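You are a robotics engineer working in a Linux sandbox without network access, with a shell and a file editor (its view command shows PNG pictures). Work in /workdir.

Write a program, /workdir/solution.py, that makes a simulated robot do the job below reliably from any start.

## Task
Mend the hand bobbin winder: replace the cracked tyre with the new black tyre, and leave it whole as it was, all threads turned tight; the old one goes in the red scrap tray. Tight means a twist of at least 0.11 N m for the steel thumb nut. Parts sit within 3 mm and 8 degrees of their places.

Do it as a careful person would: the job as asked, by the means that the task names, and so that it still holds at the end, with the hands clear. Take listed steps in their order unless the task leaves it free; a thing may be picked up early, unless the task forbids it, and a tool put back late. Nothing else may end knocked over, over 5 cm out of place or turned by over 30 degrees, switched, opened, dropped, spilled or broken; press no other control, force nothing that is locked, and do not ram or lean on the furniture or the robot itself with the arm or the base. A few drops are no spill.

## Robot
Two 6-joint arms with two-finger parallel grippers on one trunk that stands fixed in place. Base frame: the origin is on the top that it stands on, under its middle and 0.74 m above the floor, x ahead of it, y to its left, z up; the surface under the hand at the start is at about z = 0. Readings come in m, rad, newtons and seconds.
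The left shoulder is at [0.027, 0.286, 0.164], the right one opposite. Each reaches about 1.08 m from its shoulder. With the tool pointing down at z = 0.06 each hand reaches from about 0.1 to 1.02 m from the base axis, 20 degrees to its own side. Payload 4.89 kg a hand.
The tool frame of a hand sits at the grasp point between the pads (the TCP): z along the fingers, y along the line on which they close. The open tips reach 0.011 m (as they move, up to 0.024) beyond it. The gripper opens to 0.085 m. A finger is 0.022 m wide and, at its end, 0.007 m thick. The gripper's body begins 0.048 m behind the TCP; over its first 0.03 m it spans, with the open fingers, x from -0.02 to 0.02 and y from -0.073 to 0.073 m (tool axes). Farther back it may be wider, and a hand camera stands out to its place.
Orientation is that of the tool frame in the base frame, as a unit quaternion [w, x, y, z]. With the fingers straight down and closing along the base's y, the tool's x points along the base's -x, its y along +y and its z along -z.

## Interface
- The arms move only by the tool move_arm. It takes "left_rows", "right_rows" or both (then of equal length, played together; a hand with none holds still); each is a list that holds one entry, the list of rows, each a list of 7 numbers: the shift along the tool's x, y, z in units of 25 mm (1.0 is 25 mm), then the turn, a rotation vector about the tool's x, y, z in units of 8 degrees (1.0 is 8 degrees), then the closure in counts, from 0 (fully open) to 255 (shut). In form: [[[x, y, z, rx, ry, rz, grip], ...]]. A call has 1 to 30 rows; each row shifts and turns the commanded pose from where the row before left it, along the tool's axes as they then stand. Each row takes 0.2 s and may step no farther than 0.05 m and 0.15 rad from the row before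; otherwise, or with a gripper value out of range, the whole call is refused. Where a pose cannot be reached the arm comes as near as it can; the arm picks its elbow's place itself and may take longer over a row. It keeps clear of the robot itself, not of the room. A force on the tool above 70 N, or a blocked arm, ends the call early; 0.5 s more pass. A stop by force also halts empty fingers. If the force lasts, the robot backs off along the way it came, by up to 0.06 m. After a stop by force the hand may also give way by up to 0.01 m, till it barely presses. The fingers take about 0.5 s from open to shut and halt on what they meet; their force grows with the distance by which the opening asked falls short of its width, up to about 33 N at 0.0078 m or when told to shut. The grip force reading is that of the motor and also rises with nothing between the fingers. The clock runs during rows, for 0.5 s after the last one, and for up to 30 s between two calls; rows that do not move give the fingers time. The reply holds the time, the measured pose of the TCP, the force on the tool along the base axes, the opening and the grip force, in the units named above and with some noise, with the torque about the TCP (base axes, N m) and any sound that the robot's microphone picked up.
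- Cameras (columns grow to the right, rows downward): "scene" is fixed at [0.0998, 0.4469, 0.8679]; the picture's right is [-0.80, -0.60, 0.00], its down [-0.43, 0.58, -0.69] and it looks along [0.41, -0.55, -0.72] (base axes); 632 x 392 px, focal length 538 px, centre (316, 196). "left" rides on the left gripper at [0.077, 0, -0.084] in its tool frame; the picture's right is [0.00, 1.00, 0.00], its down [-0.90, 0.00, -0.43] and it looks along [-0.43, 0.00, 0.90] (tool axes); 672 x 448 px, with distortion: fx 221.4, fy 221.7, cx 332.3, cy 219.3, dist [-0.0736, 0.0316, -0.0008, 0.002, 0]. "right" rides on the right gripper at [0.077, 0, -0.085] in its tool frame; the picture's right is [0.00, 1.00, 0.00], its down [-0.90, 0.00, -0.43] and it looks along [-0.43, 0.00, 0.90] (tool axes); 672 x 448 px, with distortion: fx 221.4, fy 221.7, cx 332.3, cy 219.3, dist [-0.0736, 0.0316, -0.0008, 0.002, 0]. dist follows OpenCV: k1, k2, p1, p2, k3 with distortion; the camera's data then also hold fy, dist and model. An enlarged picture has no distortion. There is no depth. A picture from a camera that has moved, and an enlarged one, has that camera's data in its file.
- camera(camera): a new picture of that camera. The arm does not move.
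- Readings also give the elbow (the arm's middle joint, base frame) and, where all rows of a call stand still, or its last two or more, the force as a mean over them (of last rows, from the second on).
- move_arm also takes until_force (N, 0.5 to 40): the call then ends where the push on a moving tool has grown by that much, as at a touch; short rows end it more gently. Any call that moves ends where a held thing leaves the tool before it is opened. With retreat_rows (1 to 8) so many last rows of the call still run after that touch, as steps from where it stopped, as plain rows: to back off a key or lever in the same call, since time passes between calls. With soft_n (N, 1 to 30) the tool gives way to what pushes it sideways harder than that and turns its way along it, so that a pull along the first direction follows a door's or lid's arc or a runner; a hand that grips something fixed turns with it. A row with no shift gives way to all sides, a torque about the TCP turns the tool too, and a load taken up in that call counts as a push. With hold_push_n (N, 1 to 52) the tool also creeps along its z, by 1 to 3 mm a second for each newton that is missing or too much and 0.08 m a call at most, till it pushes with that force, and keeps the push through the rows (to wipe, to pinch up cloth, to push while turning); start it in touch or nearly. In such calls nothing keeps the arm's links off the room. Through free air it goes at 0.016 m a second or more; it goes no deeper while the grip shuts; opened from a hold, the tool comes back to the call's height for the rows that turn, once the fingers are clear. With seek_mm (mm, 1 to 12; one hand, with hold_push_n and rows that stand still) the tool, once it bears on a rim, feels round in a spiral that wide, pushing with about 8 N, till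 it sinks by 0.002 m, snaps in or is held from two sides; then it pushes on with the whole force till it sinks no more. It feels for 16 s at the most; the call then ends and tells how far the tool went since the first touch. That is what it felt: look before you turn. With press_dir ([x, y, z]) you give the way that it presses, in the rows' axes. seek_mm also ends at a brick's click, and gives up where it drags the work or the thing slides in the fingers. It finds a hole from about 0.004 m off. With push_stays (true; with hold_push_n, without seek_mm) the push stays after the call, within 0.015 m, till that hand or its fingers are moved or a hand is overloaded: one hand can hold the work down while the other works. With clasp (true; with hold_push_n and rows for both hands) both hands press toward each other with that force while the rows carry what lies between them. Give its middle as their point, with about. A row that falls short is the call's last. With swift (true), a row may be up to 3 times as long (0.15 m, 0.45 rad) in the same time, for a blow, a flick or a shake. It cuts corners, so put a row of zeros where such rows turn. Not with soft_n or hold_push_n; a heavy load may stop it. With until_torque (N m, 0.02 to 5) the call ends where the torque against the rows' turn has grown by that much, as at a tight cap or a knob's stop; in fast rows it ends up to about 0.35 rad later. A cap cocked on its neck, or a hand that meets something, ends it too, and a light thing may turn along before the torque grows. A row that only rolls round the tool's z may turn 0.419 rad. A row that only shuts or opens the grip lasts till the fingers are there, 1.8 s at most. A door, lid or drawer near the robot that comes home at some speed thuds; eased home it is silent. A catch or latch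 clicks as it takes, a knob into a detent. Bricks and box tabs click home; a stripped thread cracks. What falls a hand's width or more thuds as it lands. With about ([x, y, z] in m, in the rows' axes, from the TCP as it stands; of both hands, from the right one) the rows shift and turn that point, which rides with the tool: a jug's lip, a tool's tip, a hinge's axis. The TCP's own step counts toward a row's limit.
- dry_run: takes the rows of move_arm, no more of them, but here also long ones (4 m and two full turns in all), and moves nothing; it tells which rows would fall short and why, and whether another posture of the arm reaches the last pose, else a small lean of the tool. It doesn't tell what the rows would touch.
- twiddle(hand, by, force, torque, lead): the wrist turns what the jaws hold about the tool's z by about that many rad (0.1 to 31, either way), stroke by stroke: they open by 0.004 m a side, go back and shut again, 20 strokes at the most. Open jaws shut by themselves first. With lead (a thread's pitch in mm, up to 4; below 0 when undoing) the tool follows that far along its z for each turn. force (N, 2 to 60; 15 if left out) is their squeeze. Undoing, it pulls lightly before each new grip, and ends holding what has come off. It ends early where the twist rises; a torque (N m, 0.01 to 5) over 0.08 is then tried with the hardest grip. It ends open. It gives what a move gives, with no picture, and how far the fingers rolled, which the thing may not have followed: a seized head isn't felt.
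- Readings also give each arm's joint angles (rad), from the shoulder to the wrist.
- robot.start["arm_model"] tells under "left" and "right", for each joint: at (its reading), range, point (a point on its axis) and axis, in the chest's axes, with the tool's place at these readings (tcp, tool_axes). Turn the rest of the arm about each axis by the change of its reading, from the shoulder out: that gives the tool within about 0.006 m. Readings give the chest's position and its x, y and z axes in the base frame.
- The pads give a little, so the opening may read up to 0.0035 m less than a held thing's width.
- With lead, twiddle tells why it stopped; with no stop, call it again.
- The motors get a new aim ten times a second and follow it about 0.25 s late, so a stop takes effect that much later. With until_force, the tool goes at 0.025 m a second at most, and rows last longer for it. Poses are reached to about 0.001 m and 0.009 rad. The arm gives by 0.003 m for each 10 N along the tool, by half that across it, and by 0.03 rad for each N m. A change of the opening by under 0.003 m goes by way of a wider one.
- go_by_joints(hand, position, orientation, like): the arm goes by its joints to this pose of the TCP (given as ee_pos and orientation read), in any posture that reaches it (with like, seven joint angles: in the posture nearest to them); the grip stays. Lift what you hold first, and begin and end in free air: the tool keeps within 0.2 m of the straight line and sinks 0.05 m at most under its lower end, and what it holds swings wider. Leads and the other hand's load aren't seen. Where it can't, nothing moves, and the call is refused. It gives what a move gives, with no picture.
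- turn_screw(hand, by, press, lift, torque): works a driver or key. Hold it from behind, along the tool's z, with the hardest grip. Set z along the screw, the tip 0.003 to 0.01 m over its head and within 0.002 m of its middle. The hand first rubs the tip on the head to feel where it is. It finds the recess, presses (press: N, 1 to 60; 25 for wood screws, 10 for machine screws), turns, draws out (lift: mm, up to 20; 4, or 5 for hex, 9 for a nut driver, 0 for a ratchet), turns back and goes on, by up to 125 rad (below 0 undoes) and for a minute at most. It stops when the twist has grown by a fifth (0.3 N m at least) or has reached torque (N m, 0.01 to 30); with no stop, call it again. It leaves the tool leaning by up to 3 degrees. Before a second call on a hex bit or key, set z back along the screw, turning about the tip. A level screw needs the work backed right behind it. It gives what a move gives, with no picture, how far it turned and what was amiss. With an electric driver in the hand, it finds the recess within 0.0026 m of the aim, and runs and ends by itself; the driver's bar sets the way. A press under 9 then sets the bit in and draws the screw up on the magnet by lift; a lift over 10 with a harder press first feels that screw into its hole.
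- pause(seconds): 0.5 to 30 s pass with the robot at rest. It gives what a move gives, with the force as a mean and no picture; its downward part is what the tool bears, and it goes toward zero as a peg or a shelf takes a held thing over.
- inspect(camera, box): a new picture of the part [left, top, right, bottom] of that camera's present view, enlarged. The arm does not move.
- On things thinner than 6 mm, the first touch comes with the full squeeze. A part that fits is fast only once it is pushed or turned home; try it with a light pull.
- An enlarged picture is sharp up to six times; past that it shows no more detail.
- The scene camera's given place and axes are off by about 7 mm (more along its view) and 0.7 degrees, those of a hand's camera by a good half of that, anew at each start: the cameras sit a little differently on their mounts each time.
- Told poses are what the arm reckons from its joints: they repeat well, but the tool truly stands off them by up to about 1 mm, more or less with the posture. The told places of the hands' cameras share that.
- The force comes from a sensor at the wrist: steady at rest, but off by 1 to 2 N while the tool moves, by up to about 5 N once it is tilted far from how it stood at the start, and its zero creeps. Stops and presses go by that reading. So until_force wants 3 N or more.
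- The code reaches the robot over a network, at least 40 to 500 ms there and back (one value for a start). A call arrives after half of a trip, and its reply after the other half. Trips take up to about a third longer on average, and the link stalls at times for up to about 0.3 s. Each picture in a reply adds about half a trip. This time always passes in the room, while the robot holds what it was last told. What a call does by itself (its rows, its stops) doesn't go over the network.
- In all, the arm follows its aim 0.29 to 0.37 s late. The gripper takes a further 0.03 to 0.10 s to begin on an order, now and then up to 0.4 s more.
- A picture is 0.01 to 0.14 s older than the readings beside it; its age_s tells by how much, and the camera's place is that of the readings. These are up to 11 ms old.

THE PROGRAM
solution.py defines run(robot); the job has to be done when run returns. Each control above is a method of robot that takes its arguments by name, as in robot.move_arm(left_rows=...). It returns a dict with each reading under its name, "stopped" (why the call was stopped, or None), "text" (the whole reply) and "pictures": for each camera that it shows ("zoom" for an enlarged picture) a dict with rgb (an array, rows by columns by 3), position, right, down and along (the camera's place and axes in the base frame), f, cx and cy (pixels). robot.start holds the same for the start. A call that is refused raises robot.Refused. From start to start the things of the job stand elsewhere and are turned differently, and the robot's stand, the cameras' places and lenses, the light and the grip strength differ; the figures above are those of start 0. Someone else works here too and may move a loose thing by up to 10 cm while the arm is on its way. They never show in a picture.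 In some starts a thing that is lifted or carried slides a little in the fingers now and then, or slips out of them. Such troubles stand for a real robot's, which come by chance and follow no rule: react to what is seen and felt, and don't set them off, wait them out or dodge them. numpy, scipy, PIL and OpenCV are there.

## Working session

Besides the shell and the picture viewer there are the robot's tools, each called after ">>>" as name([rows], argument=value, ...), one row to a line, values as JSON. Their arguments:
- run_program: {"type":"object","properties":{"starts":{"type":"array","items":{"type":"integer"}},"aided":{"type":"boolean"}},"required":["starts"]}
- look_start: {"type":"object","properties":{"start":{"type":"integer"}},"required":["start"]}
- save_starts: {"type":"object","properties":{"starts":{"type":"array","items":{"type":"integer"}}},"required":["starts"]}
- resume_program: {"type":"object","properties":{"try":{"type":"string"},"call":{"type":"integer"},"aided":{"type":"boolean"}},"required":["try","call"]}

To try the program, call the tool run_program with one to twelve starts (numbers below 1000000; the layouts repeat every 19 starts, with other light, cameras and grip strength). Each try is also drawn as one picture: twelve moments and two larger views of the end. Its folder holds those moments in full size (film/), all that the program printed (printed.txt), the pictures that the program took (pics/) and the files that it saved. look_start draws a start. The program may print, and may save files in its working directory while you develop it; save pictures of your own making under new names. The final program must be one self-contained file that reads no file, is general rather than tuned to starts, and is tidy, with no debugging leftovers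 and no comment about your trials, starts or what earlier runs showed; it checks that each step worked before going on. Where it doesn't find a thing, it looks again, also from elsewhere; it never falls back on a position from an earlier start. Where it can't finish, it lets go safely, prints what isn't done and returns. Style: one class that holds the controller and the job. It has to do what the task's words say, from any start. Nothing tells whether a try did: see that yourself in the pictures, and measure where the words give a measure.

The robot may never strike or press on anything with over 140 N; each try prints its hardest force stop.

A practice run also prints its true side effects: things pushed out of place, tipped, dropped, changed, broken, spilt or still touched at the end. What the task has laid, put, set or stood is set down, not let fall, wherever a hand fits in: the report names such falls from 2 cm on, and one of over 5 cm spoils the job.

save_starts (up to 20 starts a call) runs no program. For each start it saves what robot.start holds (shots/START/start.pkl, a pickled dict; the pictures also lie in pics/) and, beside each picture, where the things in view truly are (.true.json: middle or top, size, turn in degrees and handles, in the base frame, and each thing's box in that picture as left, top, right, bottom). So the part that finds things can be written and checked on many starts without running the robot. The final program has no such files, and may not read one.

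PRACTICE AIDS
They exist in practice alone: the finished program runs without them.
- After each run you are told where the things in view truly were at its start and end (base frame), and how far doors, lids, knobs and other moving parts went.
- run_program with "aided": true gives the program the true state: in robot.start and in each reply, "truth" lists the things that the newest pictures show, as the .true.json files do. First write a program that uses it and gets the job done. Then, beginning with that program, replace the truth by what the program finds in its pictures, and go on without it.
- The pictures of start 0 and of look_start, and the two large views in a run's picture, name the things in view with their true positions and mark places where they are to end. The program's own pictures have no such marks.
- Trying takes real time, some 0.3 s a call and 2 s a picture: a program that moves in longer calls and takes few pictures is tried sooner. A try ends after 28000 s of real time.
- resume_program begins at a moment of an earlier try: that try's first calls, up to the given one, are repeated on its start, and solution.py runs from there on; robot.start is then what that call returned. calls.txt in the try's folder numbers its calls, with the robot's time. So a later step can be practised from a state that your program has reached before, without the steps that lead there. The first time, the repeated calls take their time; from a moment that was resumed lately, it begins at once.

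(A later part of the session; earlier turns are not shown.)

```bash
cd /workdir && sed -n 420,800p core.py
```

```text
        return self.move(position + 4 * MM * UP) and self.move(position)

    def feel(self, z, step, force):
        """Go straight up or down to a height, but only as far as a touch; True if it got there."""
        return self.play(self.rows(at_height(self.tcp, z), step=step), until_force=force)

    def set_fingers(self, closure):
        if closure != self.closure["right"]:
            self.closure["right"] = closure
            self.play([[0] * 6 + [closure]])

    def open_to(self, gap):
        self.set_fingers(int(np.clip(253 - gap / MM * 2.95, 0, SHUT)))
        self.grasp = None

    def holds(self):
        """Whether the shut fingers stand as wide as the part that they went round."""
        return (self.grasp is not None and self.closure["right"] == SHUT
                and -3.5 * MM < self.reading["right_finger_gap"] - self.grasp.span < 2 * MM)

    def wrist_middle(self, point):
        """The yaw at the middle of the wrist's travel when the hand is over a point."""
        way = (point - self.shoulder)[:2]
        return np.arctan2(way[1], way[0]) - np.arcsin(min(WRIST_OFFSET / np.linalg.norm(way), 1.0))

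    def work_yaw(self):
        """The yaw that keeps both fingers beside the wheel, the camera away from it if it can."""
        middle = self.wrist_middle(self.spindle)
        yaw = wrap(self.facing, middle)
        return yaw if abs(yaw - middle) < 2.6 else wrap(self.facing + np.pi, middle)

    def elbow_has_room(self, position, yaw, lean):
        """Whether the elbow stays off the wall with the hand at this pose and raised above it."""
        fingers = hand_axes(yaw, lean)[:, 2]
        for z in (position[2], self.carry_z):
            wrist = at_height(position, z) - HAND_LENGTH * fingers
            turn = self.wrist_middle(wrist)
            link = WRIST_LINK * unit(np.cross(fingers, heading(turn + np.pi / 2)))
            out, up = np.array([heading(turn), UP]) @ (wrist - link - self.shoulder)
            span = np.hypot(out, up)
            bend = (UPPER_ARM ** 2 + span ** 2 - FOREARM ** 2) / (2 * UPPER_ARM * span)
            rise = np.arctan2(up, out) + np.arccos(np.clip(bend, -1, 1))
            y = self.shoulder[1] + UPPER_ARM * np.cos(rise) * np.sin(turn)
            if y < self.board.middle[1] - ELBOW_ROOM:
                return False
        return True

    def in_reach(self, position, yaw, lean):
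        if not self.elbow_has_room(position, yaw, lean):
            return False
        rows = self.rows(position, yaw, lean, step=1.0)
        return "fall short" not in self.robot.dry_run(right_rows=[rows[:30]])["text"]

    # ---- The camera

    def aim(self, view):
        """Put a view's camera where it truly is."""
        view.eye = view.told_eye + view.told_axes @ self.mount[:3]
        view.axes = view.told_axes @ Rotation.from_rotvec(self.mount[3:]).as_matrix()
        return view

    def view_of(self, picture):
        return self.aim(SimpleNamespace(
            colour=np.log(picture["rgb"].astype(np.float32) + 12), tensors={}, tcp=self.tcp,
            told_eye=np.array(picture["position"]),
            told_axes=np.array([picture["right"], picture["down"], picture["along"]]).T,
            fx=picture["f"], fy=picture.get("fy", picture["f"]), cx=picture["cx"], cy=picture["cy"],
            dist=picture.get("dist")))

    def look(self):
        return self.view_of(self.robot.camera(camera="right")["pictures"]["right"])

    def zoom(self, point, reach):
        """An enlarged view that shows so much round a point."""
        tcp, axes = self.pose()
        view = self.view_of(self.lens)
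        view.told_eye, view.told_axes = tcp + axes @ self.lens_place, axes @ self.lens_axes
        self.aim(view)
        size = np.array(view.colour.shape[1::-1])
        half = np.clip(reach * pixels_per_metre(view, point), 38, size[1] / 2) * size / size[1]
        middle = np.clip(project(view, point), half, size - half)
        box = [int(v) for v in np.concatenate([middle - half, middle + half])]
        return self.view_of(self.robot.inspect(camera="right", box=box)["pictures"]["zoom"])

    def looks_like(self, part, view, top):
        """Whether the level ring at this place has the part's colour and pattern."""
        angles = np.linspace(0, 2 * np.pi, 72, endpoint=False)
        radii = np.linspace(part.bore + MM, part.width / 2 - 2 * MM, 5)
        points = top + radii[:, None, None] * np.array([heading(a) for a in angles])
        blur = max(0.3 * MM * pixels_per_metre(view, top), 0.5)
        colour = sample(view, cv2.GaussianBlur(view.colour, (0, 0), blur), points) - self.white
        tint = np.median((colour - colour[..., 1:2])[..., ::2], (0, 1))
        light = colour.mean(2)
        mottled = np.mean(np.abs(light - np.roll(light, 2, 1))) > 0.1
        self.note("colour", part.name, tint, np.mean(np.abs(light - np.roll(light, 2, 1))))
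        nearest = min((NEUTRAL, TEAL, BRASS), key=lambda known: np.linalg.norm(tint - known))
        return nearest == part.tint and (part not in (OLD_TYRE, NEW_TYRE) or mottled == part.mottled)

    def note(self, *things):
        pass

    # ---- The table

    @property
    def board_z(self):
        return self.spindle[2] - NUT_OVER_BOARD

    @property
    def carry_z(self):
        return self.spindle[2] + CARRY

    @property
    def wheel(self):
        return self.spindle + WHEEL_TO_SPINDLE * heading(self.facing)

    def relief(self):
        """A chart of the heights that a part could lie on."""
        heights = np.full(CHART_SHAPE, self.board_z - BOARD_THICKNESS, np.float32)
        paint_box(heights, self.board.middle, self.board.angle, self.board.size, self.board_z)
        for inset, level in ((0.0, TRAY_RIM), (8 * MM, TRAY_FLOOR)):
            paint_box(heights, self.tray.middle, self.tray.angle, np.array(TRAY_SIZE) - inset,
                      self.board_z + level)
        paint_box(heights, self.wheel - WHEEL_OFF_MIDDLE * heading(self.facing), self.facing,
                  BASE_SIZE, self.board_z + BASE_TOP)
        paint_disc(heights, self.wheel, WHEEL_RADIUS, self.board_z + WHEEL_DISH)
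        return heights

    def round_things(self, but):
        """Top and radius of each round thing that stands about, but for one part."""
        return ([(self.spindle + way * heading(self.facing) - depth * UP, radius)
                 for way, depth, radius in FIXTURES]
                + [(self.spindle - part.seat * UP, part.width / 2) for part in self.stack]
                + [(top, part.width / 2) for part, top in self.places.items() if part != but])

    def obstacles(self, but):
        """A chart of the heights of all that stands about, but for one part."""
        heights = self.relief()
        for top, radius in sorted(self.round_things(but), key=lambda thing: thing[0][2]):
            paint_disc(heights, top, radius, top[2])
        behind = CHART_POINTS[..., 0] - self.board.middle[0] - self.board.size[1] / 2
        return np.maximum(heights, np.float32(LEAFLET_SLOPE * (behind - 0.01)))

    def beyond_board(self, points):
        """How far points lie outside the board (negative within it)."""
        sides = np.array([heading(self.board.angle), heading(self.board.angle + np.pi / 2)])
        return (np.abs((points - self.board.middle) @ sides.T) - self.board.size / 2).max(-1)

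    def red_things(self, view, z):
        colour = chart(view, z) - self.white
        red, blue = colour[..., 0] - colour[..., 1], colour[..., 2] - colour[..., 1]
        for least in (0.18, 0.3, 0.12, 0.5):
            mask = np.uint8((red > least) & (np.abs(blue) < 0.2))
            yield from boxes(cv2.morphologyEx(mask, cv2.MORPH_CLOSE, np.ones((3, 3), np.uint8)))

    def spot_tray(self, view):
        for thing in self.red_things(view, self.board_z + TRAY_RIM):
            if thing.fill > 0.92 and np.abs(thing.size - TRAY_SIZE - 0.005).max() < 0.015:
                self.tray = thing
                return True
        return False

    def spot_winder(self, view):
        """Find the red wheel, then the spindle beside it unless the wheel is where it was."""
        nut_z = BOARD_THICKNESS + NUT_OVER_BOARD if self.spindle is None else self.spindle[2]
        for thing in self.red_things(view, nut_z - NUT_OVER_BOARD + WHEEL_DISH):
            if thing.fill > 0.87 or np.abs(thing.size - 2 * WHEEL_RADIUS).max() > 0.012:
                continue
            if self.mount.any() and np.linalg.norm((thing.middle - self.wheel)[:2]) < 0.01:
                return True
            close = self.zoom(at_height(thing.middle, nut_z), 0.095)
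            ways = [heading(angle) for angle in np.radians(np.arange(0, 360, 12))]
            top, score = max((fit(close, self.stack_edges(self.stack),
                                  at_height(thing.middle + WHEEL_TO_SPINDLE * way, nut_z), 9 * MM)
                              for way in ways), key=lambda pair: pair[1])
            self.note("winder", thing.middle, top, score)
            if score > 0.8 * SEEN:
                way = thing.middle - top
                self.spindle, self.facing = top, np.arctan2(way[1], way[0])
                return True
        return False

    def spot_board(self, view):
        """The board is the patch that has the colour found round the winder."""
        colour = cv2.GaussianBlur(chart(view, self.board_z), (0, 0), 1)
        hue = colour - colour.mean(2, keepdims=True)
        ring = self.wheel + 0.135 * np.array([heading(a) for a in np.arange(0, 2 * np.pi, 0.05)])
        alike = np.linalg.norm(hue - np.median(hue[cell_of(ring)], 0), axis=2) < 0.025
        alike = cv2.morphologyEx(np.uint8(alike), cv2.MORPH_OPEN, np.ones((7, 7), np.uint8))
        self.board = max(boxes(alike), key=lambda box: box.size.prod(), default=self.board)
        return self.board is not None

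    def clear_the_way(self):
        """Raise both hands, and take the left one out of the right one's way."""
        for hand in ("left", "right"):
            start = self.pose(hand)[0]
            self.move(at_height(start, max(SURVEY_HEIGHT, start[2])), hand=hand)
        if not self.move(*LEFT_REST, hand="left"):
            raise RuntimeError("the left hand did not get aside")

    def survey(self):
        """Find the winder, the board and the tray from high up; gives the view, or None."""
        self.move(at_height(self.tcp, max(self.tcp[2], 0.12)))
        for place in SURVEY_PLACES:
            self.move(at_height(place, SURVEY_HEIGHT), 0.0, SURVEY_LEAN)
            view = self.look()
            self.white = np.median(view.colour, (0, 1))
            if self.spot_winder(view) and self.spot_board(view) and self.spot_tray(view):
                return view
        return None

    def look_round(self):
        self.overview = self.survey()
        if self.overview is None:
            raise RuntimeError("the winder, its board and the tray were not all found")

    def touch_nut(self):
        """The height of the nut's top as the shut fingers feel it, or None."""
        self.travel(at_height(self.spindle, self.carry_z), self.work_yaw())
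        self.set_fingers(SHUT)
        touched = not self.feel(self.spindle[2] + FINGER_REACH - 8 * MM, MM, 3.5)
        height = self.tcp[2] - FINGER_REACH
        self.move(at_height(self.spindle, self.carry_z))
        return height if touched else None

    def solve_mount(self, views, pixels, height_known):
        """Fit the camera's mount and the nut's place to sightings; gives the worst miss."""
        height = self.spindle[2]

        def misses(values):
            self.mount, nut = values[:6], values[6:]
            seen = [(project(self.aim(view), nut) - pixel) / pixels_per_metre(view, nut)
                    for view, pixel in zip(views, pixels)]
            return np.concatenate([np.ravel(seen) / (0.1 * MM), self.mount[:3] / (4 * MM),
                                   self.mount[3:] / 0.007,
                                   [(nut[2] - height) / ((0.01 if height_known else 2) * MM)]])

        best = least_squares(misses, np.concatenate([self.mount, self.spindle]), x_scale=MM).x
        self.spindle = best[6:]
        return np.abs(misses(best)[:2 * len(views)]).max() * 0.1 * MM

    def calibrate(self):
        """See the nut from several sides and touch it, to learn how the camera truly sits."""
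        for attempt in range(3):
            self.mount = np.zeros(6)
            self.open_to(0.06)
            if attempt:
                self.look_round()
            middle, work = self.wrist_middle(self.spindle), self.work_yaw()
            views, pixels = [], []
            turn = 1.9 + 0.2 * attempt
            for yaw, height in ((work, 0.1), (middle + turn, 0.04), (middle - turn, 0.04), (work, 0.04)):
                self.move(self.spindle + height * UP, yaw, 0.0)
                view = self.zoom(self.spindle, 0.04)
                top, score = fit(view, NUT.edges, self.spindle, 0.022, 0.016)
                self.note("sighting", top, score)
                if score > SEEN:
                    views.append(view)
                    pixels.append(project(view, top))
                    self.solve_mount(views, pixels, False)
            height = self.touch_nut() if len(views) == 4 else None
            if height is None:
                continue
            self.spindle[2] = height
            self.solve_mount(views, pixels, True)
            pixels = [project(view, fit(view, NUT.edges, self.spindle, 2 * MM)[0]) for view in views]
            miss = self.solve_mount(views, pixels, True)
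            self.note("mount", self.mount / MM, self.spindle, miss / MM)
            if miss < 0.6 * MM:
                self.spot_board(self.aim(self.overview))
                self.spot_tray(self.overview)
                return
        raise RuntimeError("the hand's camera could not be lined up on the nut")

    # ---- The spindle

    def stack_edges(self, stack, rise=0.0):
        """The edges that show of the spindle with these parts on it, the topmost raised so far."""
        edges = () if NUT in stack else TIP_EDGES
        if len(stack) < 2:
            edges += HUB_EDGES if stack else HUB_EDGES + PULLEY_EDGES
        for part in stack[:-1]:
            edges += lowered([(r, d, -75, 75, 0.3) for r, d, first, _, _ in part.edges
                              if r > 10 and first < 0], part.seat)
        return edges + (lowered(stack[-1].edges, stack[-1].seat - rise) if stack else ())

    def see_spindle(self, view, stack, reach=8 * MM, rise=0.0):
        """Find the spindle anew; True if it is seen with these parts on it."""
        top, score = fit(view, self.stack_edges(stack, rise), self.spindle, reach)
        if stack:
            score = min(score, support(view, stack[-1].edges, top - (stack[-1].seat - rise) * UP)[0])
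        self.note("spindle", [p.name for p in stack], top, score, rise / MM)
        if score > SEEN:
            self.spindle = top
        return score > SEEN

    def check_spindle(self, part):
        """Look whether the part is seated on the spindle, and keep the stack's list true."""
        others = [other for other in self.stack if other != part]
        rises = (NUT_RISE - MM, 2.5 * MM, 0.0) if part == NUT else (0.0,)
        for attempt in range(4):
            if attempt == 2:
                self.survey()
            self.open_to(part.width + 0.012)
            self.travel(at_height(self.spindle, self.carry_z + attempt % 2 * 0.04), self.work_yaw())
            view = self.zoom(self.spindle - 0.02 * UP, 0.04)
            if any(self.see_spindle(view, others + [part], 0.015, rise) for rise in rises):
                self.stack = others + [part]
                return True
            if self.see_spindle(view, others, 0.015):
                break
        self.stack = others
        return False

    def gauge_nut(self):
        """How far the nut stands over its seat; with that, the spindle's place is seen truly."""
        height = self.touch_nut()
        if height is None:
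            raise RuntimeError("the nut was seen on the spindle but not felt there")
        rise = height - self.spindle[2]
        self.open_to(NUT.width + 0.012)
        self.see_spindle(self.zoom(self.spindle - 0.02 * UP, 0.04), self.stack, rise=rise)
        return rise

    # ---- Finding loose parts

    def best_bearing(self, part, top, axis, dislike):
        """The yaw and lean in reach that leave the hand most room round a part, or None."""
        heights, hand = self.obstacles(part), hand_points(part.width)
        padded = cv2.GaussianBlur(cv2.dilate(heights, np.ones((9, 9), np.uint8)), (0, 0), 3)
        options = grid(self.wrist_middle(top) + np.radians(np.arange(-150, 151, 10)), LEANS)
        costs = np.full(len(options), np.inf)
        for index, (yaw, lean) in enumerate(options):
            point = grasp_point(part, top, axis, yaw, lean)
            if self.elbow_has_room(point, yaw, lean):
                points = point + hand @ hand_axes(yaw, lean).T
                clash, crowding = (np.maximum(level[cell_of(points)] - points[:, 2], 0).sum()
                                   for level in (heights - 2.5 * MM, padded))
                overhang = max(self.beyond_board(points).max(), 0)
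                costs[index] = (20 * clash + 0.3 * crowding + 0.2 * overhang + dislike(yaw, lean)
                                + 0.002 * abs(yaw - self.work_yaw()))
        for _ in range(min(50, np.isfinite(costs).sum())):
            yaw, lean = options[costs.argmin()]
            if self.in_reach(grasp_point(part, top, axis, yaw, lean), yaw, lean):
                self.note("bearing", part.name, top, axis, yaw, lean, costs.min(), dislike(yaw, lean))
                return yaw, lean
            costs[costs.argmin()] = np.inf
            costs += 0.1 * (options[:, 1] == lean) * np.exp(-(options[:, 0] - yaw) ** 2 / 0.3)
        return None

    def go_over(self, part, top, axis, dislike):
        """Travel to the best pose above a place; True if there is one."""
        bearing = self.best_bearing(part, top, axis, dislike)
        return bearing is not None and self.travel(grasp_point(part, top, axis, *bearing), *bearing)

    def make_ready(self, part, top, axis=UP):
        """Bring the open hand over a part, turned as is best for taking it."""
        self.open_to(part.width + 0.014)
        return self.go_over(part, top, axis, lambda yaw, lean: (
            grasp_kind(part, axis, yaw, lean)[0]
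            + sum(0.3 * np.cos(yaw - other) ** 8 for other in self.balked)))

    def see_part(self, part, guess, reach, least):
        """Look at a loose part from where the hand is; True if it lies flat near the guess."""
        view, relief = self.zoom(guess, reach + 0.02), self.relief()
        found = []
        for level in np.unique(relief[cell_of(guess + square(reach, 5 * MM))]):
            top, score = fit(view, part.edges, at_height(guess, level + part.height), reach)
            if np.abs(relief[cell_of(top + square(4 * MM, 4 * MM))] - level).min() < MM:
                found.append((score, top))
        score, top = max(found, key=lambda pair: pair[0], default=(0.0, guess))
        self.note("part", part.name, top, score)
        if score > least and self.looks_like(part, view, top):
            self.places[part] = top
            return True
        return False

    def hover_over(self, part, guess, least):
        """Go over a place, ready to grasp; True if the part is seen lying flat there."""
        for _ in range(3):
            if not (self.make_ready(part, guess) and self.see_part(part, guess, 0.03, least)):
                return False
```

```bash
cd /workdir && sed -n 800,1200p core.py; cat build.sh; cat devtail.py; cat strip.py
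```

```text
                return False
            if np.linalg.norm(self.places[part] - guess) < 5 * MM:
                return True
            guess = self.places[part]
        return False

    def see_lie(self, part, guess):
        """Look from three sides how a part lies near the guess; gives place and axis, or None."""
        above, views = at_height(guess, self.carry_z - part.hold), []
        self.open_to(0.045)
        for wanted in self.wrist_middle(guess) + np.array([-0.8, 0.8, 2.4]):
            if not self.go_over(part, above, UP,
                                lambda yaw, lean: 0.05 * abs(yaw - wanted) + 0.3 * abs(lean)):
                return None
            views.append(self.zoom(guess, 0.05))
        floor = cv2.erode(self.relief(), np.ones((9, 9), np.uint8))
        taken = np.array([top - 5 * MM * UP for top, radius in self.round_things(part) if radius > 6 * MM])

        def vacant(middle):
            return (middle[2] > floor[cell_of(middle)] + 2 * MM
                    and np.linalg.norm(taken - middle, axis=1).min() > 7 * MM)

        score, middle, axis = fit_pose(views, part, guess, 0.03, vacant)
        top = middle + part.thickness / 2 * UP
        self.note("lie", part.name, middle, axis, score)
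        if score < POSED or axis[2] > 0.99 and not any(self.looks_like(part, v, top) for v in views):
            return None
        return top, axis

    def changes(self):
        """Yields the places where the table no longer looks as it did at first."""
        self.open_to(0.085)
        self.travel(self.overview.tcp, 0.0, SURVEY_LEAN)
        view = self.look()
        self.spot_tray(view)
        surface = self.relief() + 8 * MM
        change = np.abs(chart(view, surface) - chart(self.overview, surface)).max(2)
        change = cv2.GaussianBlur(np.minimum(change, 0.3), (0, 0), 3)
        for top in self.places.values():
            paint_disc(change, top, 0.02, 0)
        for _ in range(6):
            cell = np.unravel_index(change.argmax(), CHART_SHAPE)
            place = at_height(CHART_POINTS[cell], surface[cell])
            self.note("change", place, change[cell])
            if change[cell] < 0.1:
                return
            paint_disc(change, place, 0.03, 0)
            yield place

    def sightings(self, part, middle, reach):
        """The likeliest places of a flat part within a wide view, with their scores."""
        view, relief, found = self.zoom(middle, reach + 0.01), self.relief(), []
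        for tile in middle + square(reach, 0.04):
            tops = tile + square(0.02, MM)
            tops[:, 2] = relief[cell_of(tops)] + part.height
            pixel = project(view, tops.mean(0))
            if np.all(pixel > -40) and np.all(pixel < np.array(view.colour.shape[1::-1]) + 40):
                scores = support(view, part.edges, tops, 0.7 * MM)
                found.append((scores.max(), tops[scores.argmax()]))
        return [(score, top) for score, top in found if score > 0.6 * SEEN]

    def scan(self, part):
        """Search the whole board from high up; yields the places worth a close look."""
        along = heading(self.board.angle)
        tried = [top for top, _ in self.round_things(part)]
        for shift in (0.0, 0.12, -0.12):
            stand = self.board.middle + shift * along
            stand[0] = max(stand[0] + 0.05, SURVEY_PLACES[0][0])
            self.open_to(0.085)
            self.travel(at_height(stand, SURVEY_HEIGHT - 0.04), 0.0, SURVEY_LEAN)
            found = []
            for tile in (-0.25, 0.0, 0.25):
                found += self.sightings(part, at_height(self.board.middle + tile * along, self.board_z), 0.16)
            found.sort(key=lambda pair: -pair[0])
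            self.note("sightings", part.name, [(round(s, 2), t.round(3)) for s, t in found[:4]])
            for _, top in found[:8]:
                if np.linalg.norm((np.array(tried) - top)[:, :2], axis=1).min() > 0.018:
                    tried.append(top)
                    yield top

    def likely_places(self, part):
        if part in self.places:
            yield self.places.pop(part)
        if NUT not in self.stack:    # the work has begun, so the part may have fallen
            yield from self.changes()
            yield self.spindle - 0.02 * UP
        yield from self.scan(part)

    def find(self, part):
        """Bring the hand over a loose part, searching for it and laying it flat if need be."""
        for _ in range(2 * TRIES):
            for guess in self.likely_places(part):
                if self.hover_over(part, guess, FLAT):
                    return
                lie = self.see_lie(part, guess)
                if lie is not None:
                    break
            else:
                raise RuntimeError(f"the {part.name} was not found within reach")
            top, axis = lie
            if axis[2] > 0.99 and self.hover_over(part, top, SEEN):
                return
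            self.places[part] = top
            if self.make_ready(part, top, axis) and self.lift(part, top, axis):
                self.lay_down_held()
        raise RuntimeError(f"the {part.name} could not be laid flat")

    # ---- Handling parts

    def reach_round(self, part, top, axis=UP):
        """Feel down round a part with open fingers; True if they got deep enough."""
        yaw, lean = self.bearing()
        point = grasp_point(part, top, axis, yaw, lean)
        if not self.settle(at_height(point, self.carry_z - 3 * MM)):
            return False
        self.feel(point[2], 4 * MM, 5)
        tcp, axes = self.pose()
        _, span, level = grasp_kind(part, axis, yaw, lean)
        self.grasp = SimpleNamespace(part=part, span=span, level=level, awry=axis[2] < 1,
                                     top=axes.T @ (top - tcp) * (1, 0, 1))
        self.note("round", part.name, (tcp - point) / MM, span, level)
        return tcp[2] < point[2] + 3 * MM + sag(part, axis)

    def twiddle(self, **options):
        """Turn the nut between the fingers until the wrist has a reason to stop; gives that."""
        self.closure["right"] = None
        for _ in range(6):
            self.reading = self.robot.twiddle(hand="right", force=30, **options)
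            reason = self.reading["stopped"] or ""
            if reason:
                break
        if "still held" in reason:
            self.set_fingers(SHUT)
        else:
            self.open_to(NUT.width + 0.012)
        return reason

    def lift(self, part, top, axis=UP):
        """Take the part that the hand is over, unscrewing it if need be; True if it is held."""
        if self.reach_round(part, top, axis):
            if part == NUT and part in self.stack:
                self.twiddle(by=-31, lead=-PITCH)
            else:
                self.set_fingers(SHUT)
        if self.holds() and self.feel(self.carry_z + sag(part, axis), 5 * MM, 10) and self.holds():
            self.stack = [other for other in self.stack if other != part]
            self.places.pop(part, None)
            self.balked = []
            return True
        self.balked.append(self.bearing()[0])
        self.open_to(part.width + 0.014)
        return False

    def fetch(self, part):
        """Get a part into the fingers, from the spindle or from where it lies; True if held."""
        if self.holds():
            return True
        if part not in self.places and self.check_spindle(part):
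            rise = self.gauge_nut() if part == NUT else 0.0
            return self.lift(part, self.spindle - (part.seat - rise) * UP)
        self.find(part)
        return self.lift(part, self.places[part])

    def free_spot(self, part):
        """A place on the board near the spindle with room all round."""
        free = np.uint8(self.obstacles(part) < self.board_z + 3 * MM)
        for spot in self.blocked:
            paint_disc(free, spot, 0.02, 0)
        spots = at_height(self.spindle, self.board_z) + square(0.2, 0.01)
        room = np.minimum(cv2.distanceTransform(free, cv2.DIST_L2, 5)[cell_of(spots)] * CELL,
                          -self.beyond_board(spots) - 0.02)
        near = spots - self.spindle + 0.1 * heading(self.facing)
        cost = np.linalg.norm(near[:, :2], axis=1) + 10 * np.maximum(0.05 - room, 0)
        ranked = spots[np.argsort(cost)[:200:5]]
        return next((spot for spot in ranked if self.in_reach(spot + 0.02 * UP, self.work_yaw(), 0.0)),
                    ranked[0])

    def set_down(self, spot):
        """Stand the held part on a place and let go; True if it is seen lying flat there."""
        part, level = self.grasp.part, self.grasp.level
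        top, slack = spot + part.height * UP, 0.02 if self.grasp.awry else 8 * MM
        if not (self.go_over(part, top, UP, lambda yaw, lean: abs(lean - level)) and self.holds()):
            return False
        point = grasp_point(part, top, UP, *self.bearing())
        if not self.move(point + (slack + 5 * MM) * UP):
            return False
        self.feel(point[2] - 0.012, 2 * MM, 3.5)
        self.note("set down", part.name, (self.tcp - point) / MM)
        if self.holds() and self.tcp[2] > point[2] + slack:
            self.blocked.append(spot)
            return False
        self.open_to(part.width + 0.012)
        self.places[part] = top
        self.move(at_height(self.tcp, point[2] + 0.04))
        return self.see_part(part, top, 0.012, SEEN)

    def lay_down_held(self):
        """If a part is still in the fingers, stand it on the board, or else right where it is."""
        for _ in range(TRIES):
            if self.holds():
                self.set_down(self.free_spot(self.grasp.part))
        if self.holds():
            self.feel(self.board_z, 3 * MM, 4)
            self.open_to(self.grasp.span + 0.012)

    def lay_aside(self, part):
        for _ in range(TRIES):
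            if self.fetch(part) and self.set_down(self.free_spot(part)):
                return
        raise RuntimeError(f"the {part.name} could not be laid aside")

    def in_tray(self, part):
        """Whether the part was last seen on the tray's floor."""
        sides = np.array([heading(self.tray.angle), heading(self.tray.angle + np.pi / 2)])
        offset = np.abs(sides @ (self.places[part] - self.tray.middle))
        return np.all(offset < (np.array(TRAY_SIZE) - part.width) / 2)

    def find_tray(self):
        """Look at the tray from close by, and survey the table if it is not where it was."""
        self.travel(at_height(self.tray.middle + 0.055 * heading(0.0), self.carry_z), 0.0)
        if not self.spot_tray(self.look()) and self.survey() is None:
            raise RuntimeError("the tray was not found again")

    def scrap(self, part):
        for _ in range(TRIES):
            if self.fetch(part):
                self.find_tray()
                spot = at_height(self.tray.middle, self.board_z + TRAY_FLOOR)
                if self.holds() and self.set_down(spot) and self.in_tray(part):
                    return
        raise RuntimeError(f"the {part.name} could not be laid in the tray")

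    def see_in_hand(self, view):
        """The held part's offset from the TCP, or None if it has slid or tipped in the fingers."""
        tcp, axes = self.pose()
        expected = tcp + axes @ self.grasp.top
        found = []
        for tilt in np.radians((0, -5, 5, -10, 10, -17, 17)):
            axis = -axes @ [np.sin(tilt), 0.0, np.cos(tilt)]
            found.append((*fit(view, self.grasp.part.edges, expected, 4 * MM, axis=axis), tilt))
        _, score, tilt = max(found, key=lambda item: item[1] - 0.2 * abs(item[2]))
        level = found[0][0]
        self.note("in hand", self.grasp.part.name, self.grasp.top / MM, axes.T @ (level - expected) / MM, np.degrees(tilt), np.array([f[1] for f in found]))
        if score < 0.7 * SEEN or abs(tilt) > 0.1 or np.linalg.norm(level - expected) > 2 * MM:
            return None
        return level - tcp

    def thread_on(self, part):
        """Lower the held part over the spindle; True if it went down to where it belongs."""
        yaw = self.work_yaw()
        beside = self.spindle + (CARRY + 8 * MM) * UP + 0.015 * heading(yaw)
        if abs(self.grasp.level) > 0.1 or not (self.travel(beside, yaw) and self.holds()):
            return False
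        view = self.zoom(self.spindle, 0.042)
        offset = self.see_in_hand(view)
        if not self.see_spindle(view, self.stack) or offset is None:
            return False
        aim = self.spindle - offset
        if part == NEW_TYRE:
            aim -= 0.3 * MM * heading(self.facing)
        seated = aim[2] - part.seat + (NUT_RISE - MM if part == NUT else 0.0)
        if not self.settle(aim + (part.height - TIP_DEPTH + 2.5 * MM) * UP):
            return False
        # A firm push lets the chamfers centre the part; where it bears on a rim, it feels round.
        for _ in range(3):
            self.feel(seated + 1.5 * MM, 1.5 * MM, 10)
            self.note("pushed", part.name, (self.tcp - at_height(aim, seated)) / MM)
            if self.tcp[2] < seated + 2.5 * MM or not self.holds():
                break
            self.play([[0] * 6 + [SHUT]] * 5, hold_push_n=8, seek_mm=2.5)
            if self.tcp[2] < seated + 2.5 * MM or not self.holds():
                break
        else:
            return False
        self.feel(seated - 2 * MM, MM, 3.5)
        self.note("threaded", part.name, (self.tcp - at_height(aim, seated)) / MM)
        return True

    def put_on(self, part):
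        for _ in range(TRIES + 2):
            if not self.fetch(part):
                continue
            if not self.thread_on(part):
                self.lay_down_held()
            if self.check_spindle(part):
                return
        raise RuntimeError(f"the {part.name} could not be put on the spindle")

    def tighten(self):
        """Turn the nut down until the twist has risen and it is felt to sit on the bobbin."""
        twisted = False
        for _ in range(TRIES):
            if twisted:              # it bound too high up, so it is started afresh
                self.lay_aside(NUT)
            if NUT not in self.stack:
                self.put_on(NUT)
            rise = self.gauge_nut()
            twisted = (self.reach_round(NUT, self.spindle + rise * UP)
                       and "torque asked for" in self.twiddle(by=31, lead=PITCH, torque=TIGHT))
            if self.check_spindle(NUT) and twisted and self.gauge_nut() < 1.5 * MM:
                return
        raise RuntimeError("the nut did not come tight")

    # ---- The job

    def withdraw(self):
        """Set down what is held and take the hand up and clear."""
        self.lay_down_held()
        if self.tcp[2] < 0.25 and self.spindle is not None:
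            self.travel(at_height(self.spindle, 0.25), self.work_yaw())

    def run(self):
        steps = [("take the left hand aside", self.clear_the_way),
                 ("find the winder and the tray", self.look_round),
                 ("line up the camera", self.calibrate),
                 ("find the new tyre", lambda: self.find(NEW_TYRE)),
                 ("take off the nut", lambda: self.lay_aside(NUT)),
                 ("take off the bobbin", lambda: self.lay_aside(BOBBIN)),
                 ("take off the flange", lambda: self.lay_aside(FLANGE)),
                 ("lay the cracked tyre in the tray", lambda: self.scrap(OLD_TYRE)),
                 ("put on the new tyre", lambda: self.put_on(NEW_TYRE)),
                 ("put back the flange", lambda: self.put_on(FLANGE)),
                 ("put back the bobbin", lambda: self.put_on(BOBBIN)),
                 ("put back the nut", lambda: self.put_on(NUT)),
                 ("tighten the nut", self.tighten)]
        try:
            while steps:
                steps[0][1]()
                steps.pop(0)
            print("The winder is mended.")
        except (RuntimeError, self.robot.Refused) as trouble:
            print(f"Stopped: {trouble}. Not done: {', '.join(name for name, _ in steps)}.")
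        self.withdraw()


def run(robot):
    WinderRepair(robot).run()
#!/bin/sh
# build.sh dev [inject] | final
cd /workdir
if [ "$1" = final ]; then python3 strip.py; else cat core.py devtail.py | sed "s/^INJECT = 0.0/INJECT = ${2:-0.0}/" > solution.py; fi
python3 -c "import ast;ast.parse(open('solution.py').read())" && wc -l solution.py


# ======== development only ========
import time as _time, pickle as _pickle, traceback as _tb
np.set_printoptions(precision=4, suppress=True, linewidth=200)
def _fmt(x):
    if isinstance(x, (float, np.floating)): return f"{x:.3f}"
    if isinstance(x, np.ndarray): return str(np.round(x, 4 if np.abs(x).max() < 0.9 else 2).tolist())
    if isinstance(x, (list, tuple)): return "[" + " ".join(_fmt(v) for v in x) + "]"
    return str(x)
INJECT = 0.0
class _Spy:
    def __init__(s, robot):
        s._r = robot; s.start = robot.start; s.Refused = robot.Refused; s.f = open("log.txt", "w", buffering=1); s.n = 0; s.t = 0; s.job = None; s.states = {}; s.drops = {}; s.rng = np.random.default_rng(int(robot.start['pictures']['right']['rgb'].sum()) % 100000)
    def __getattr__(s, name):
        def call(**kw):
            s.n += 1
            if name in ("inspect", "camera") and s.job is not None:
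                s.states[s.n] = {k: v for k, v in vars(s.job).items() if k not in ("robot", "lens", "overview", "reading", "places", "stack", "grasp")}
                s.states[s.n] = _pickle.loads(_pickle.dumps(s.states[s.n]))
                s.states[s.n].update(reading={k: v for k, v in s.job.reading.items() if k not in ("pictures", "truth", "arm_model")}, places={p.name: t for p, t in s.job.places.items()}, stack=[p.name for p in s.job.stack], grasp=s.job.grasp and dict(vars(s.job.grasp), part=s.job.grasp.part.name))
            J = s.job
            if INJECT and name == "move_arm" and list(kw) == ["right_rows"] and J.holds() and not J.grasp.awry and J.tcp[2] > J.carry_z - 0.005:
                rows = [list(r) for r in kw["right_rows"][0]]; nm = J.grasp.part.name
                if np.linalg.norm(np.sum(rows, 0)[:2]) > 0.8 and len(rows) < 22 and s.drops.get(nm, 0) < 2 and s.rng.random() < INJECT:
                    s.drops[nm] = s.drops.get(nm, 0) + 1; k = int(s.rng.integers(len(rows)))
                    rows += [[0] * 6 + [255] for _ in range(6)]
                    for r in rows[k:k + 3]: r[6] = 120
                    kw["right_rows"] = [rows]; s.f.write(f"INJECT {nm} row {k}/{len(rows) - 6}\n")
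            r = getattr(s._r, name)(**kw)
            s.t = r.get("time_s", s.t)
            if r.get("pictures") and r.get("truth") is not None: s.truth = r["truth"]
            if "right_ee_pos" in r and name != "dry_run":
                rows = kw.get("right_rows")
                s.f.write(f"  #{s.n} {name} t={s.t} n={len(rows[0]) if rows else ''} p={r['right_ee_pos']} j7={r['right_joint angles'][6]} F={r['right_ft_force']} Tz={r['right_ft_torque'][2]} gap={r['right_finger_gap']}"
                          + (f" STOP {r['stopped'].replace('the force on the tool changed by as much as was asked; the commanded pose now lies on the row','touch').split(chr(39)+'s line')[0]}" if r["stopped"] else "") + (f" rolled {r.get('fingers rolled')}" if name == "twiddle" else "") + "".join(f" {k}={v}" for k, v in r.items() if "sound" in k or "heard" in k) + "\n")
            elif name == "dry_run":
                s.f.write(f"  #{s.n} dry {r['text'][:100]!r}\n")
            else:
                s.f.write(f"  #{s.n} {name} " + " ".join(f"{t['name'].replace('steel thumb ','').replace('red scrap ','').replace('hand winder ','')}{t['centre']}/{t.get('tilt')}" for t in r.get("truth") or [] if any(k in t["name"] for k in ("nut", "tyre", "flange", "teal", "tray", "base"))) + "\n")
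            return r
        return call
def run(robot):
    spy = _Spy(robot)
    WinderRepair.note = lambda self, *a: spy.f.write(f"{spy.t:.0f}s " + " ".join(_fmt(v) for v in a) + "\n")
    job = WinderRepair(spy); spy.job = job
    try:
        job.run()
    except Exception:
        print(_tb.format_exc()[-900:]); spy.f.write(_tb.format_exc())
    _pickle.dump(spy.states, open("states.pkl", "wb"))
import re
s=open('core.py').read()
s=s.replace('''    def note(self, *things):
        pass

''','')
s=''.join(l for l in s.splitlines(True) if not l.strip().startswith('self.note('))
assert 'note(' not in s
open('solution.py','w').write(s)
```

```bash
cd /workdir && ls runs | tail -5; ls runs/016* | head -30; cat lies.py | head -60; cat t20.py; cat odd.py | head -50; cat dat.py
```

```text
016_start1
016_start17
016_start2
016_start3
016_start9
runs/016_start0:
calls.txt
film
film.png
log.txt
pics
printed.txt
solution.py
states.pkl

runs/016_start1:
calls.txt
film
film.png
log.txt
pics
printed.txt
solution.py
states.pkl

runs/016_start17:
calls.txt
film
film.png
log.txt
pics
printed.txt
solution.py
states.pkl

import pickle,glob,json,re,ast,numpy as np,cv2,os
from types import SimpleNamespace as NS
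from scipy.spatial.transform import Rotation
from PIL import Image
import core as C
from odd import PARTS
TN={'thumb nut':'nut','bobbin':'teal bobbin','flange':'brass flange','cracked tyre':'cracked tyre','new tyre':'black tyre'}
def load_view(run,f,mount):
    j=json.load(open(f.replace('.png','.json'))); rgb=np.array(Image.open(f).convert('RGB'))
    A=np.array([j['right'],j['down'],j['along']]).T
    return dict(rgb=rgb,eye=np.array(j['position'])+A@mount[:3],axes=A@Rotation.from_rotvec(mount[3:]).as_matrix(),fx=j['f'],fy=j.get('fy',j['f']),cx=j['cx'],cy=j['cy'],dist=j.get('dist'))
def zooms(run):
    files=sorted(glob.glob(run+'/pics/*zoom.png'),key=lambda f:int(os.path.basename(f).split('_')[0]))
    ns=[int(l.split()[0][1:]) for l in open(run+'/log.txt') if re.match(r'  #\d+ inspect',l)]
    assert len(files)==len(ns),(len(files),len(ns))
    return dict(zip(ns,files))
def collect(run):
    S=pickle.load(open(run+'/states.pkl','rb')); Z=zooms(run); last=[]; out=[]; truth={}
    for l in open(run+'/log.txt'):
        if re.match(r'  #\d+ (inspect|camera)',l):
            if 'inspect' in l: last.append(int(l.split()[0][1:]))
            for k,v in TN.items():
                m=re.search(re.escape(v)+r'(\[[^\]]*\])/(\d+)',l)
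                if m: truth[k]=(np.array(ast.literal_eval(m.group(1))),int(m.group(2)))
        m=re.match(r'(\d+)s lie (\D+) (\[.*?\]) (\[.*?\]) (\S+)',l)
        if m:
            st=S[last[-1]]; mid=np.array(ast.literal_eval(m.group(3)))
            out.append(dict(run=run,t=int(m.group(1)),part=m.group(2),middle=mid,axis=C.unit(np.array(ast.literal_eval(m.group(4)))),score=float(m.group(5)),state=st,
                files=[Z[n] for n in last[-3:]],truth=truth[m.group(2)],true=np.linalg.norm(truth[m.group(2)][0]-mid)<0.005))
    return out
if __name__=='__main__':
    L=[]
    for run in sorted(glob.glob('runs/016_start*')):
        try: L+=collect(run)
        except Exception as e: print(run,repr(e))
    pickle.dump(L,open('lies.pkl','wb')); print(len(L),sum(l['true'] for l in L))
from lies import *
import odd
np.set_printoptions(precision=2,suppress=True)
L=pickle.load(open('lies.pkl','rb')); R=odd.load(); T=pickle.load(open('t17.pkl','rb'))
D=[]
for l in L:
    b=l['state']['board']; m=l['middle']
    if m[0]>b.middle[0]+0.16 or abs(m[1]-b.middle[1])>0.40: continue
    if l['true'] or l['score']>0.24:
        D.append(dict(part=l['part'],true=l['true'],m=m,a=l['axis'],white=l['state']['white'],views=[load_view(l['run'],f,l['state']['mount']) for f in l['files']],tag=f"{l['run'][9:]}@{l['t']}"))
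for i,n,k,s,e,tilt,Tt,dt,m,a in T:
    r=R[i]
    if k==3 and (r['odd'] or i%3==0) and np.linalg.norm(e)<2.6 and abs(tilt-Tt)<10: D.append(dict(part=n,true=True,m=m+(0.002*a if 'nut' in n else 0),a=a,white=r['state']['white'],views=r['views'],tag=f"odd{i}"))
pickle.dump(D,open('D.pkl','wb'))
def feats(d):
    part=PARTS[d['part']]; out=[]
    for v in map(odd.view,d['views']):
        s=C.pose_support([v],part,d['m'][None],d['a'],0.00029)[0]
        e=((part.width*500-1.5,0.5,0,360,1),(part.width*500-1.5,part.thickness*1000-0.5,0,360,1))
        pts=C.outline(e,d['a'],v.eye-d['m'])[0]+d['m']+d['a']*part.thickness/2
        mask=np.zeros(v.colour.shape[:2],np.uint8); cv2.fillConvexPoly(mask,cv2.convexHull(np.int32(C.project(v,pts))),1)
        c=v.colour[mask>0]-d['white']
        out.append((s,*np.median(c-c[:,1:2],0)[::2],np.median(c.mean(1))))
    return np.array(out)
for d in sorted(D,key=lambda d:(d['part'],d['true'])):
    f=feats(d); print(f"{d['part'][:8]:8s} {'T' if d['true'] else 'f'} {d['tag']:13s} s{f[:,0]} tint{np.median(f[:,1:3],0)} L{np.median(f[:,3]):.2f}")
import pickle,glob,numpy as np,cv2
from types import SimpleNamespace as NS
from PIL import Image
import core as C
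PARTS={p.name:p for p in (C.NUT,C.BOBBIN,C.FLANGE,C.OLD_TYRE,C.NEW_TYRE)}
def load(pat='runs/015_start*/odd.pkl'):
    R=[]
    for f in sorted(glob.glob(pat)):
        for r in pickle.load(open(f,'rb')):
            r['run']=f.split('/')[1]; T=r['T']
            r['odd']=not(min(T['tilt'],180-T['tilt'])<4 and not (r['part']=='thumb nut' and T['tilt']>90)); R.append(r)
    return R
def view(d):
    return NS(colour=np.log(d['rgb'].astype(np.float32)+12),tensors={},eye=d['eye'],axes=d['axes'],fx=d['fx'],fy=d['fy'],cx=d['cx'],cy=d['cy'],dist=d['dist'],rgb=d['rgb'])
def crop(v,c,half=0.03,size=200,im=None,label=''):
    p=C.project(v,np.array(c)); s=half*C.pixels_per_metre(v,np.array(c))
    M=np.array([[-size/2/s,0,size/2+p[0]*size/2/s],[0,-size/2/s,size/2+p[1]*size/2/s]])
    t=cv2.warpAffine(v.rgb if im is None else im,M,(size,size),flags=cv2.INTER_LINEAR)
    cv2.putText(t,label,(2,12),0,0.42,(255,255,0),1); return t
def sheet(tiles,cols,out='pics/m.png'):
    tiles=tiles+[tiles[0]*0]*(-len(tiles)%cols)
    Image.fromarray(np.vstack([np.hstack(tiles[i:i+cols]) for i in range(0,len(tiles),cols)])).save(out)
if __name__=='__main__':
    import sys
    R=load(); tiles=[]
    for i,r in enumerate(R):
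        if r['odd'] and any(k in r['part'] for k in sys.argv[1:]):
            vs=[view(d) for d in r['views']]
            t=[crop(v,r['T']['centre'],label=f"{i} t{r['T']['tilt']}") for v in vs][:3]
            tiles+=t+[t[0]*0]*(3-len(t)) if t else []
    sheet(tiles,6); print(len(R))
import pickle,cv2,glob,numpy as np
def load(run,s):
    L=pickle.load(open(f'runs/{run}_start{s}/log.pkl','rb'))
    for e in L:
        if 'pic' in e: e['pic']['rgb']=cv2.imdecode(e['pic']['rgb'],1)
    return L
def sheet(ims,cols,scale,out='pics/m.png'):
    ims=[cv2.resize(i,None,fx=scale,fy=scale,interpolation=cv2.INTER_AREA) for i in ims]
    h=max(i.shape[0] for i in ims);w=max(i.shape[1] for i in ims)
    W=np.zeros((h*((len(ims)+cols-1)//cols),w*cols,3),np.uint8)
    for k,i in enumerate(ims): W[h*(k//cols):h*(k//cols)+i.shape[0],w*(k%cols):w*(k%cols)+i.shape[1]]=i
    cv2.imwrite(out,W[...,::-1])
S9=[0,1,2,3,4,5,6,8,9,11,12,17]
```

```bash
cd /workdir && for d in runs/016*/*/ runs/016*/; do [ -f $d/log.txt ] && echo $d && grep -h "STOP" $d/log.txt | sed 's/.*STOP//' | cut -c1-110 | sed 's/[0-9.]\+/N/g' | sort | uniq -c | sort -rn | head -8; done
```

```text
runs/016_start0/
     11  stopped in row N (right hand): touch
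      2  stopped in row N (right hand): the arm was blocked (forearm on something outside); the commanded pose is now
      1  stopped in row N (right hand): the held thing left the tool; the commanded pose is now the measured one
      1  stopped in row N (right hand): the force on the tool passed its limit at N N (the readings are from after t
      1  stopped in row N (right hand): it sank and bears again, or is held from two sides; the commanded pose is now 
      1  it has come off its thread and is still held rolled -N
runs/016_start1/
      9  stopped in row N (right hand): touch
      4  stopped in row N (right hand): the held thing left the tool; the commanded pose is now the measured one
      4  stopped in row N (right hand): the force on the tool passed its limit at N N (the readings are from after t
      2  stopped in row N (right hand): the force on the tool passed its limit at N N (the readings are from after th
      1  it has come off its thread and is still held rolled -N
runs/016_start17/
     21  stopped in row N (right hand): touch
      2  stopped in row N (right hand): touch heard=pop
      1  it has come off its thread and is still held rolled -N
runs/016_start2/
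     15  stopped in row N (right hand): touch
      1  the twist at the wrist rose to the torque asked for rolled N
      1  stopped in row N (right hand): the force on the tool passed its limit at N N (the readings are from after th
      1  stopped in row N (right hand): the force on the tool passed its limit at N N (the readings are from after t
      1  stopped in row N (right hand): the arm was blocked; the commanded pose is now the measured one
      1  stopped in row N (right hand): it sank and bears again, or is held from two sides; the commanded pose is now 
      1  it has come off its thread and is still held rolled -N
runs/016_start3/
     12  stopped in row N (right hand): touch
      1  the twist at the wrist rose to the torque asked for rolled N
      1  stopped in row N (right hand): it sank and bears again, or is held from two sides; the commanded pose is now 
      1  it has come off its thread and is still held rolled -N
runs/016_start9/
     21  stopped in row N (right hand): the force on the tool passed its limit at N N (the readings are from after th
     17  stopped in row N (right hand): touch
     17  stopped in row N (right hand): the force on the tool passed its limit at N N (the readings are from after t
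      2  stopped in row N (right hand): the held thing left the tool; the commanded pose is now the measured one
      2  stopped in row N (right hand): the force on the tool passed its limit at N N (the readings are from after 
      1  the twist at the wrist rose to the torque asked for rolled N
      1  stopped in row N (right hand): the arm was blocked (forearm on something outside); the commanded pose is now
      1  it has come off its thread and is still held rolled -N
```

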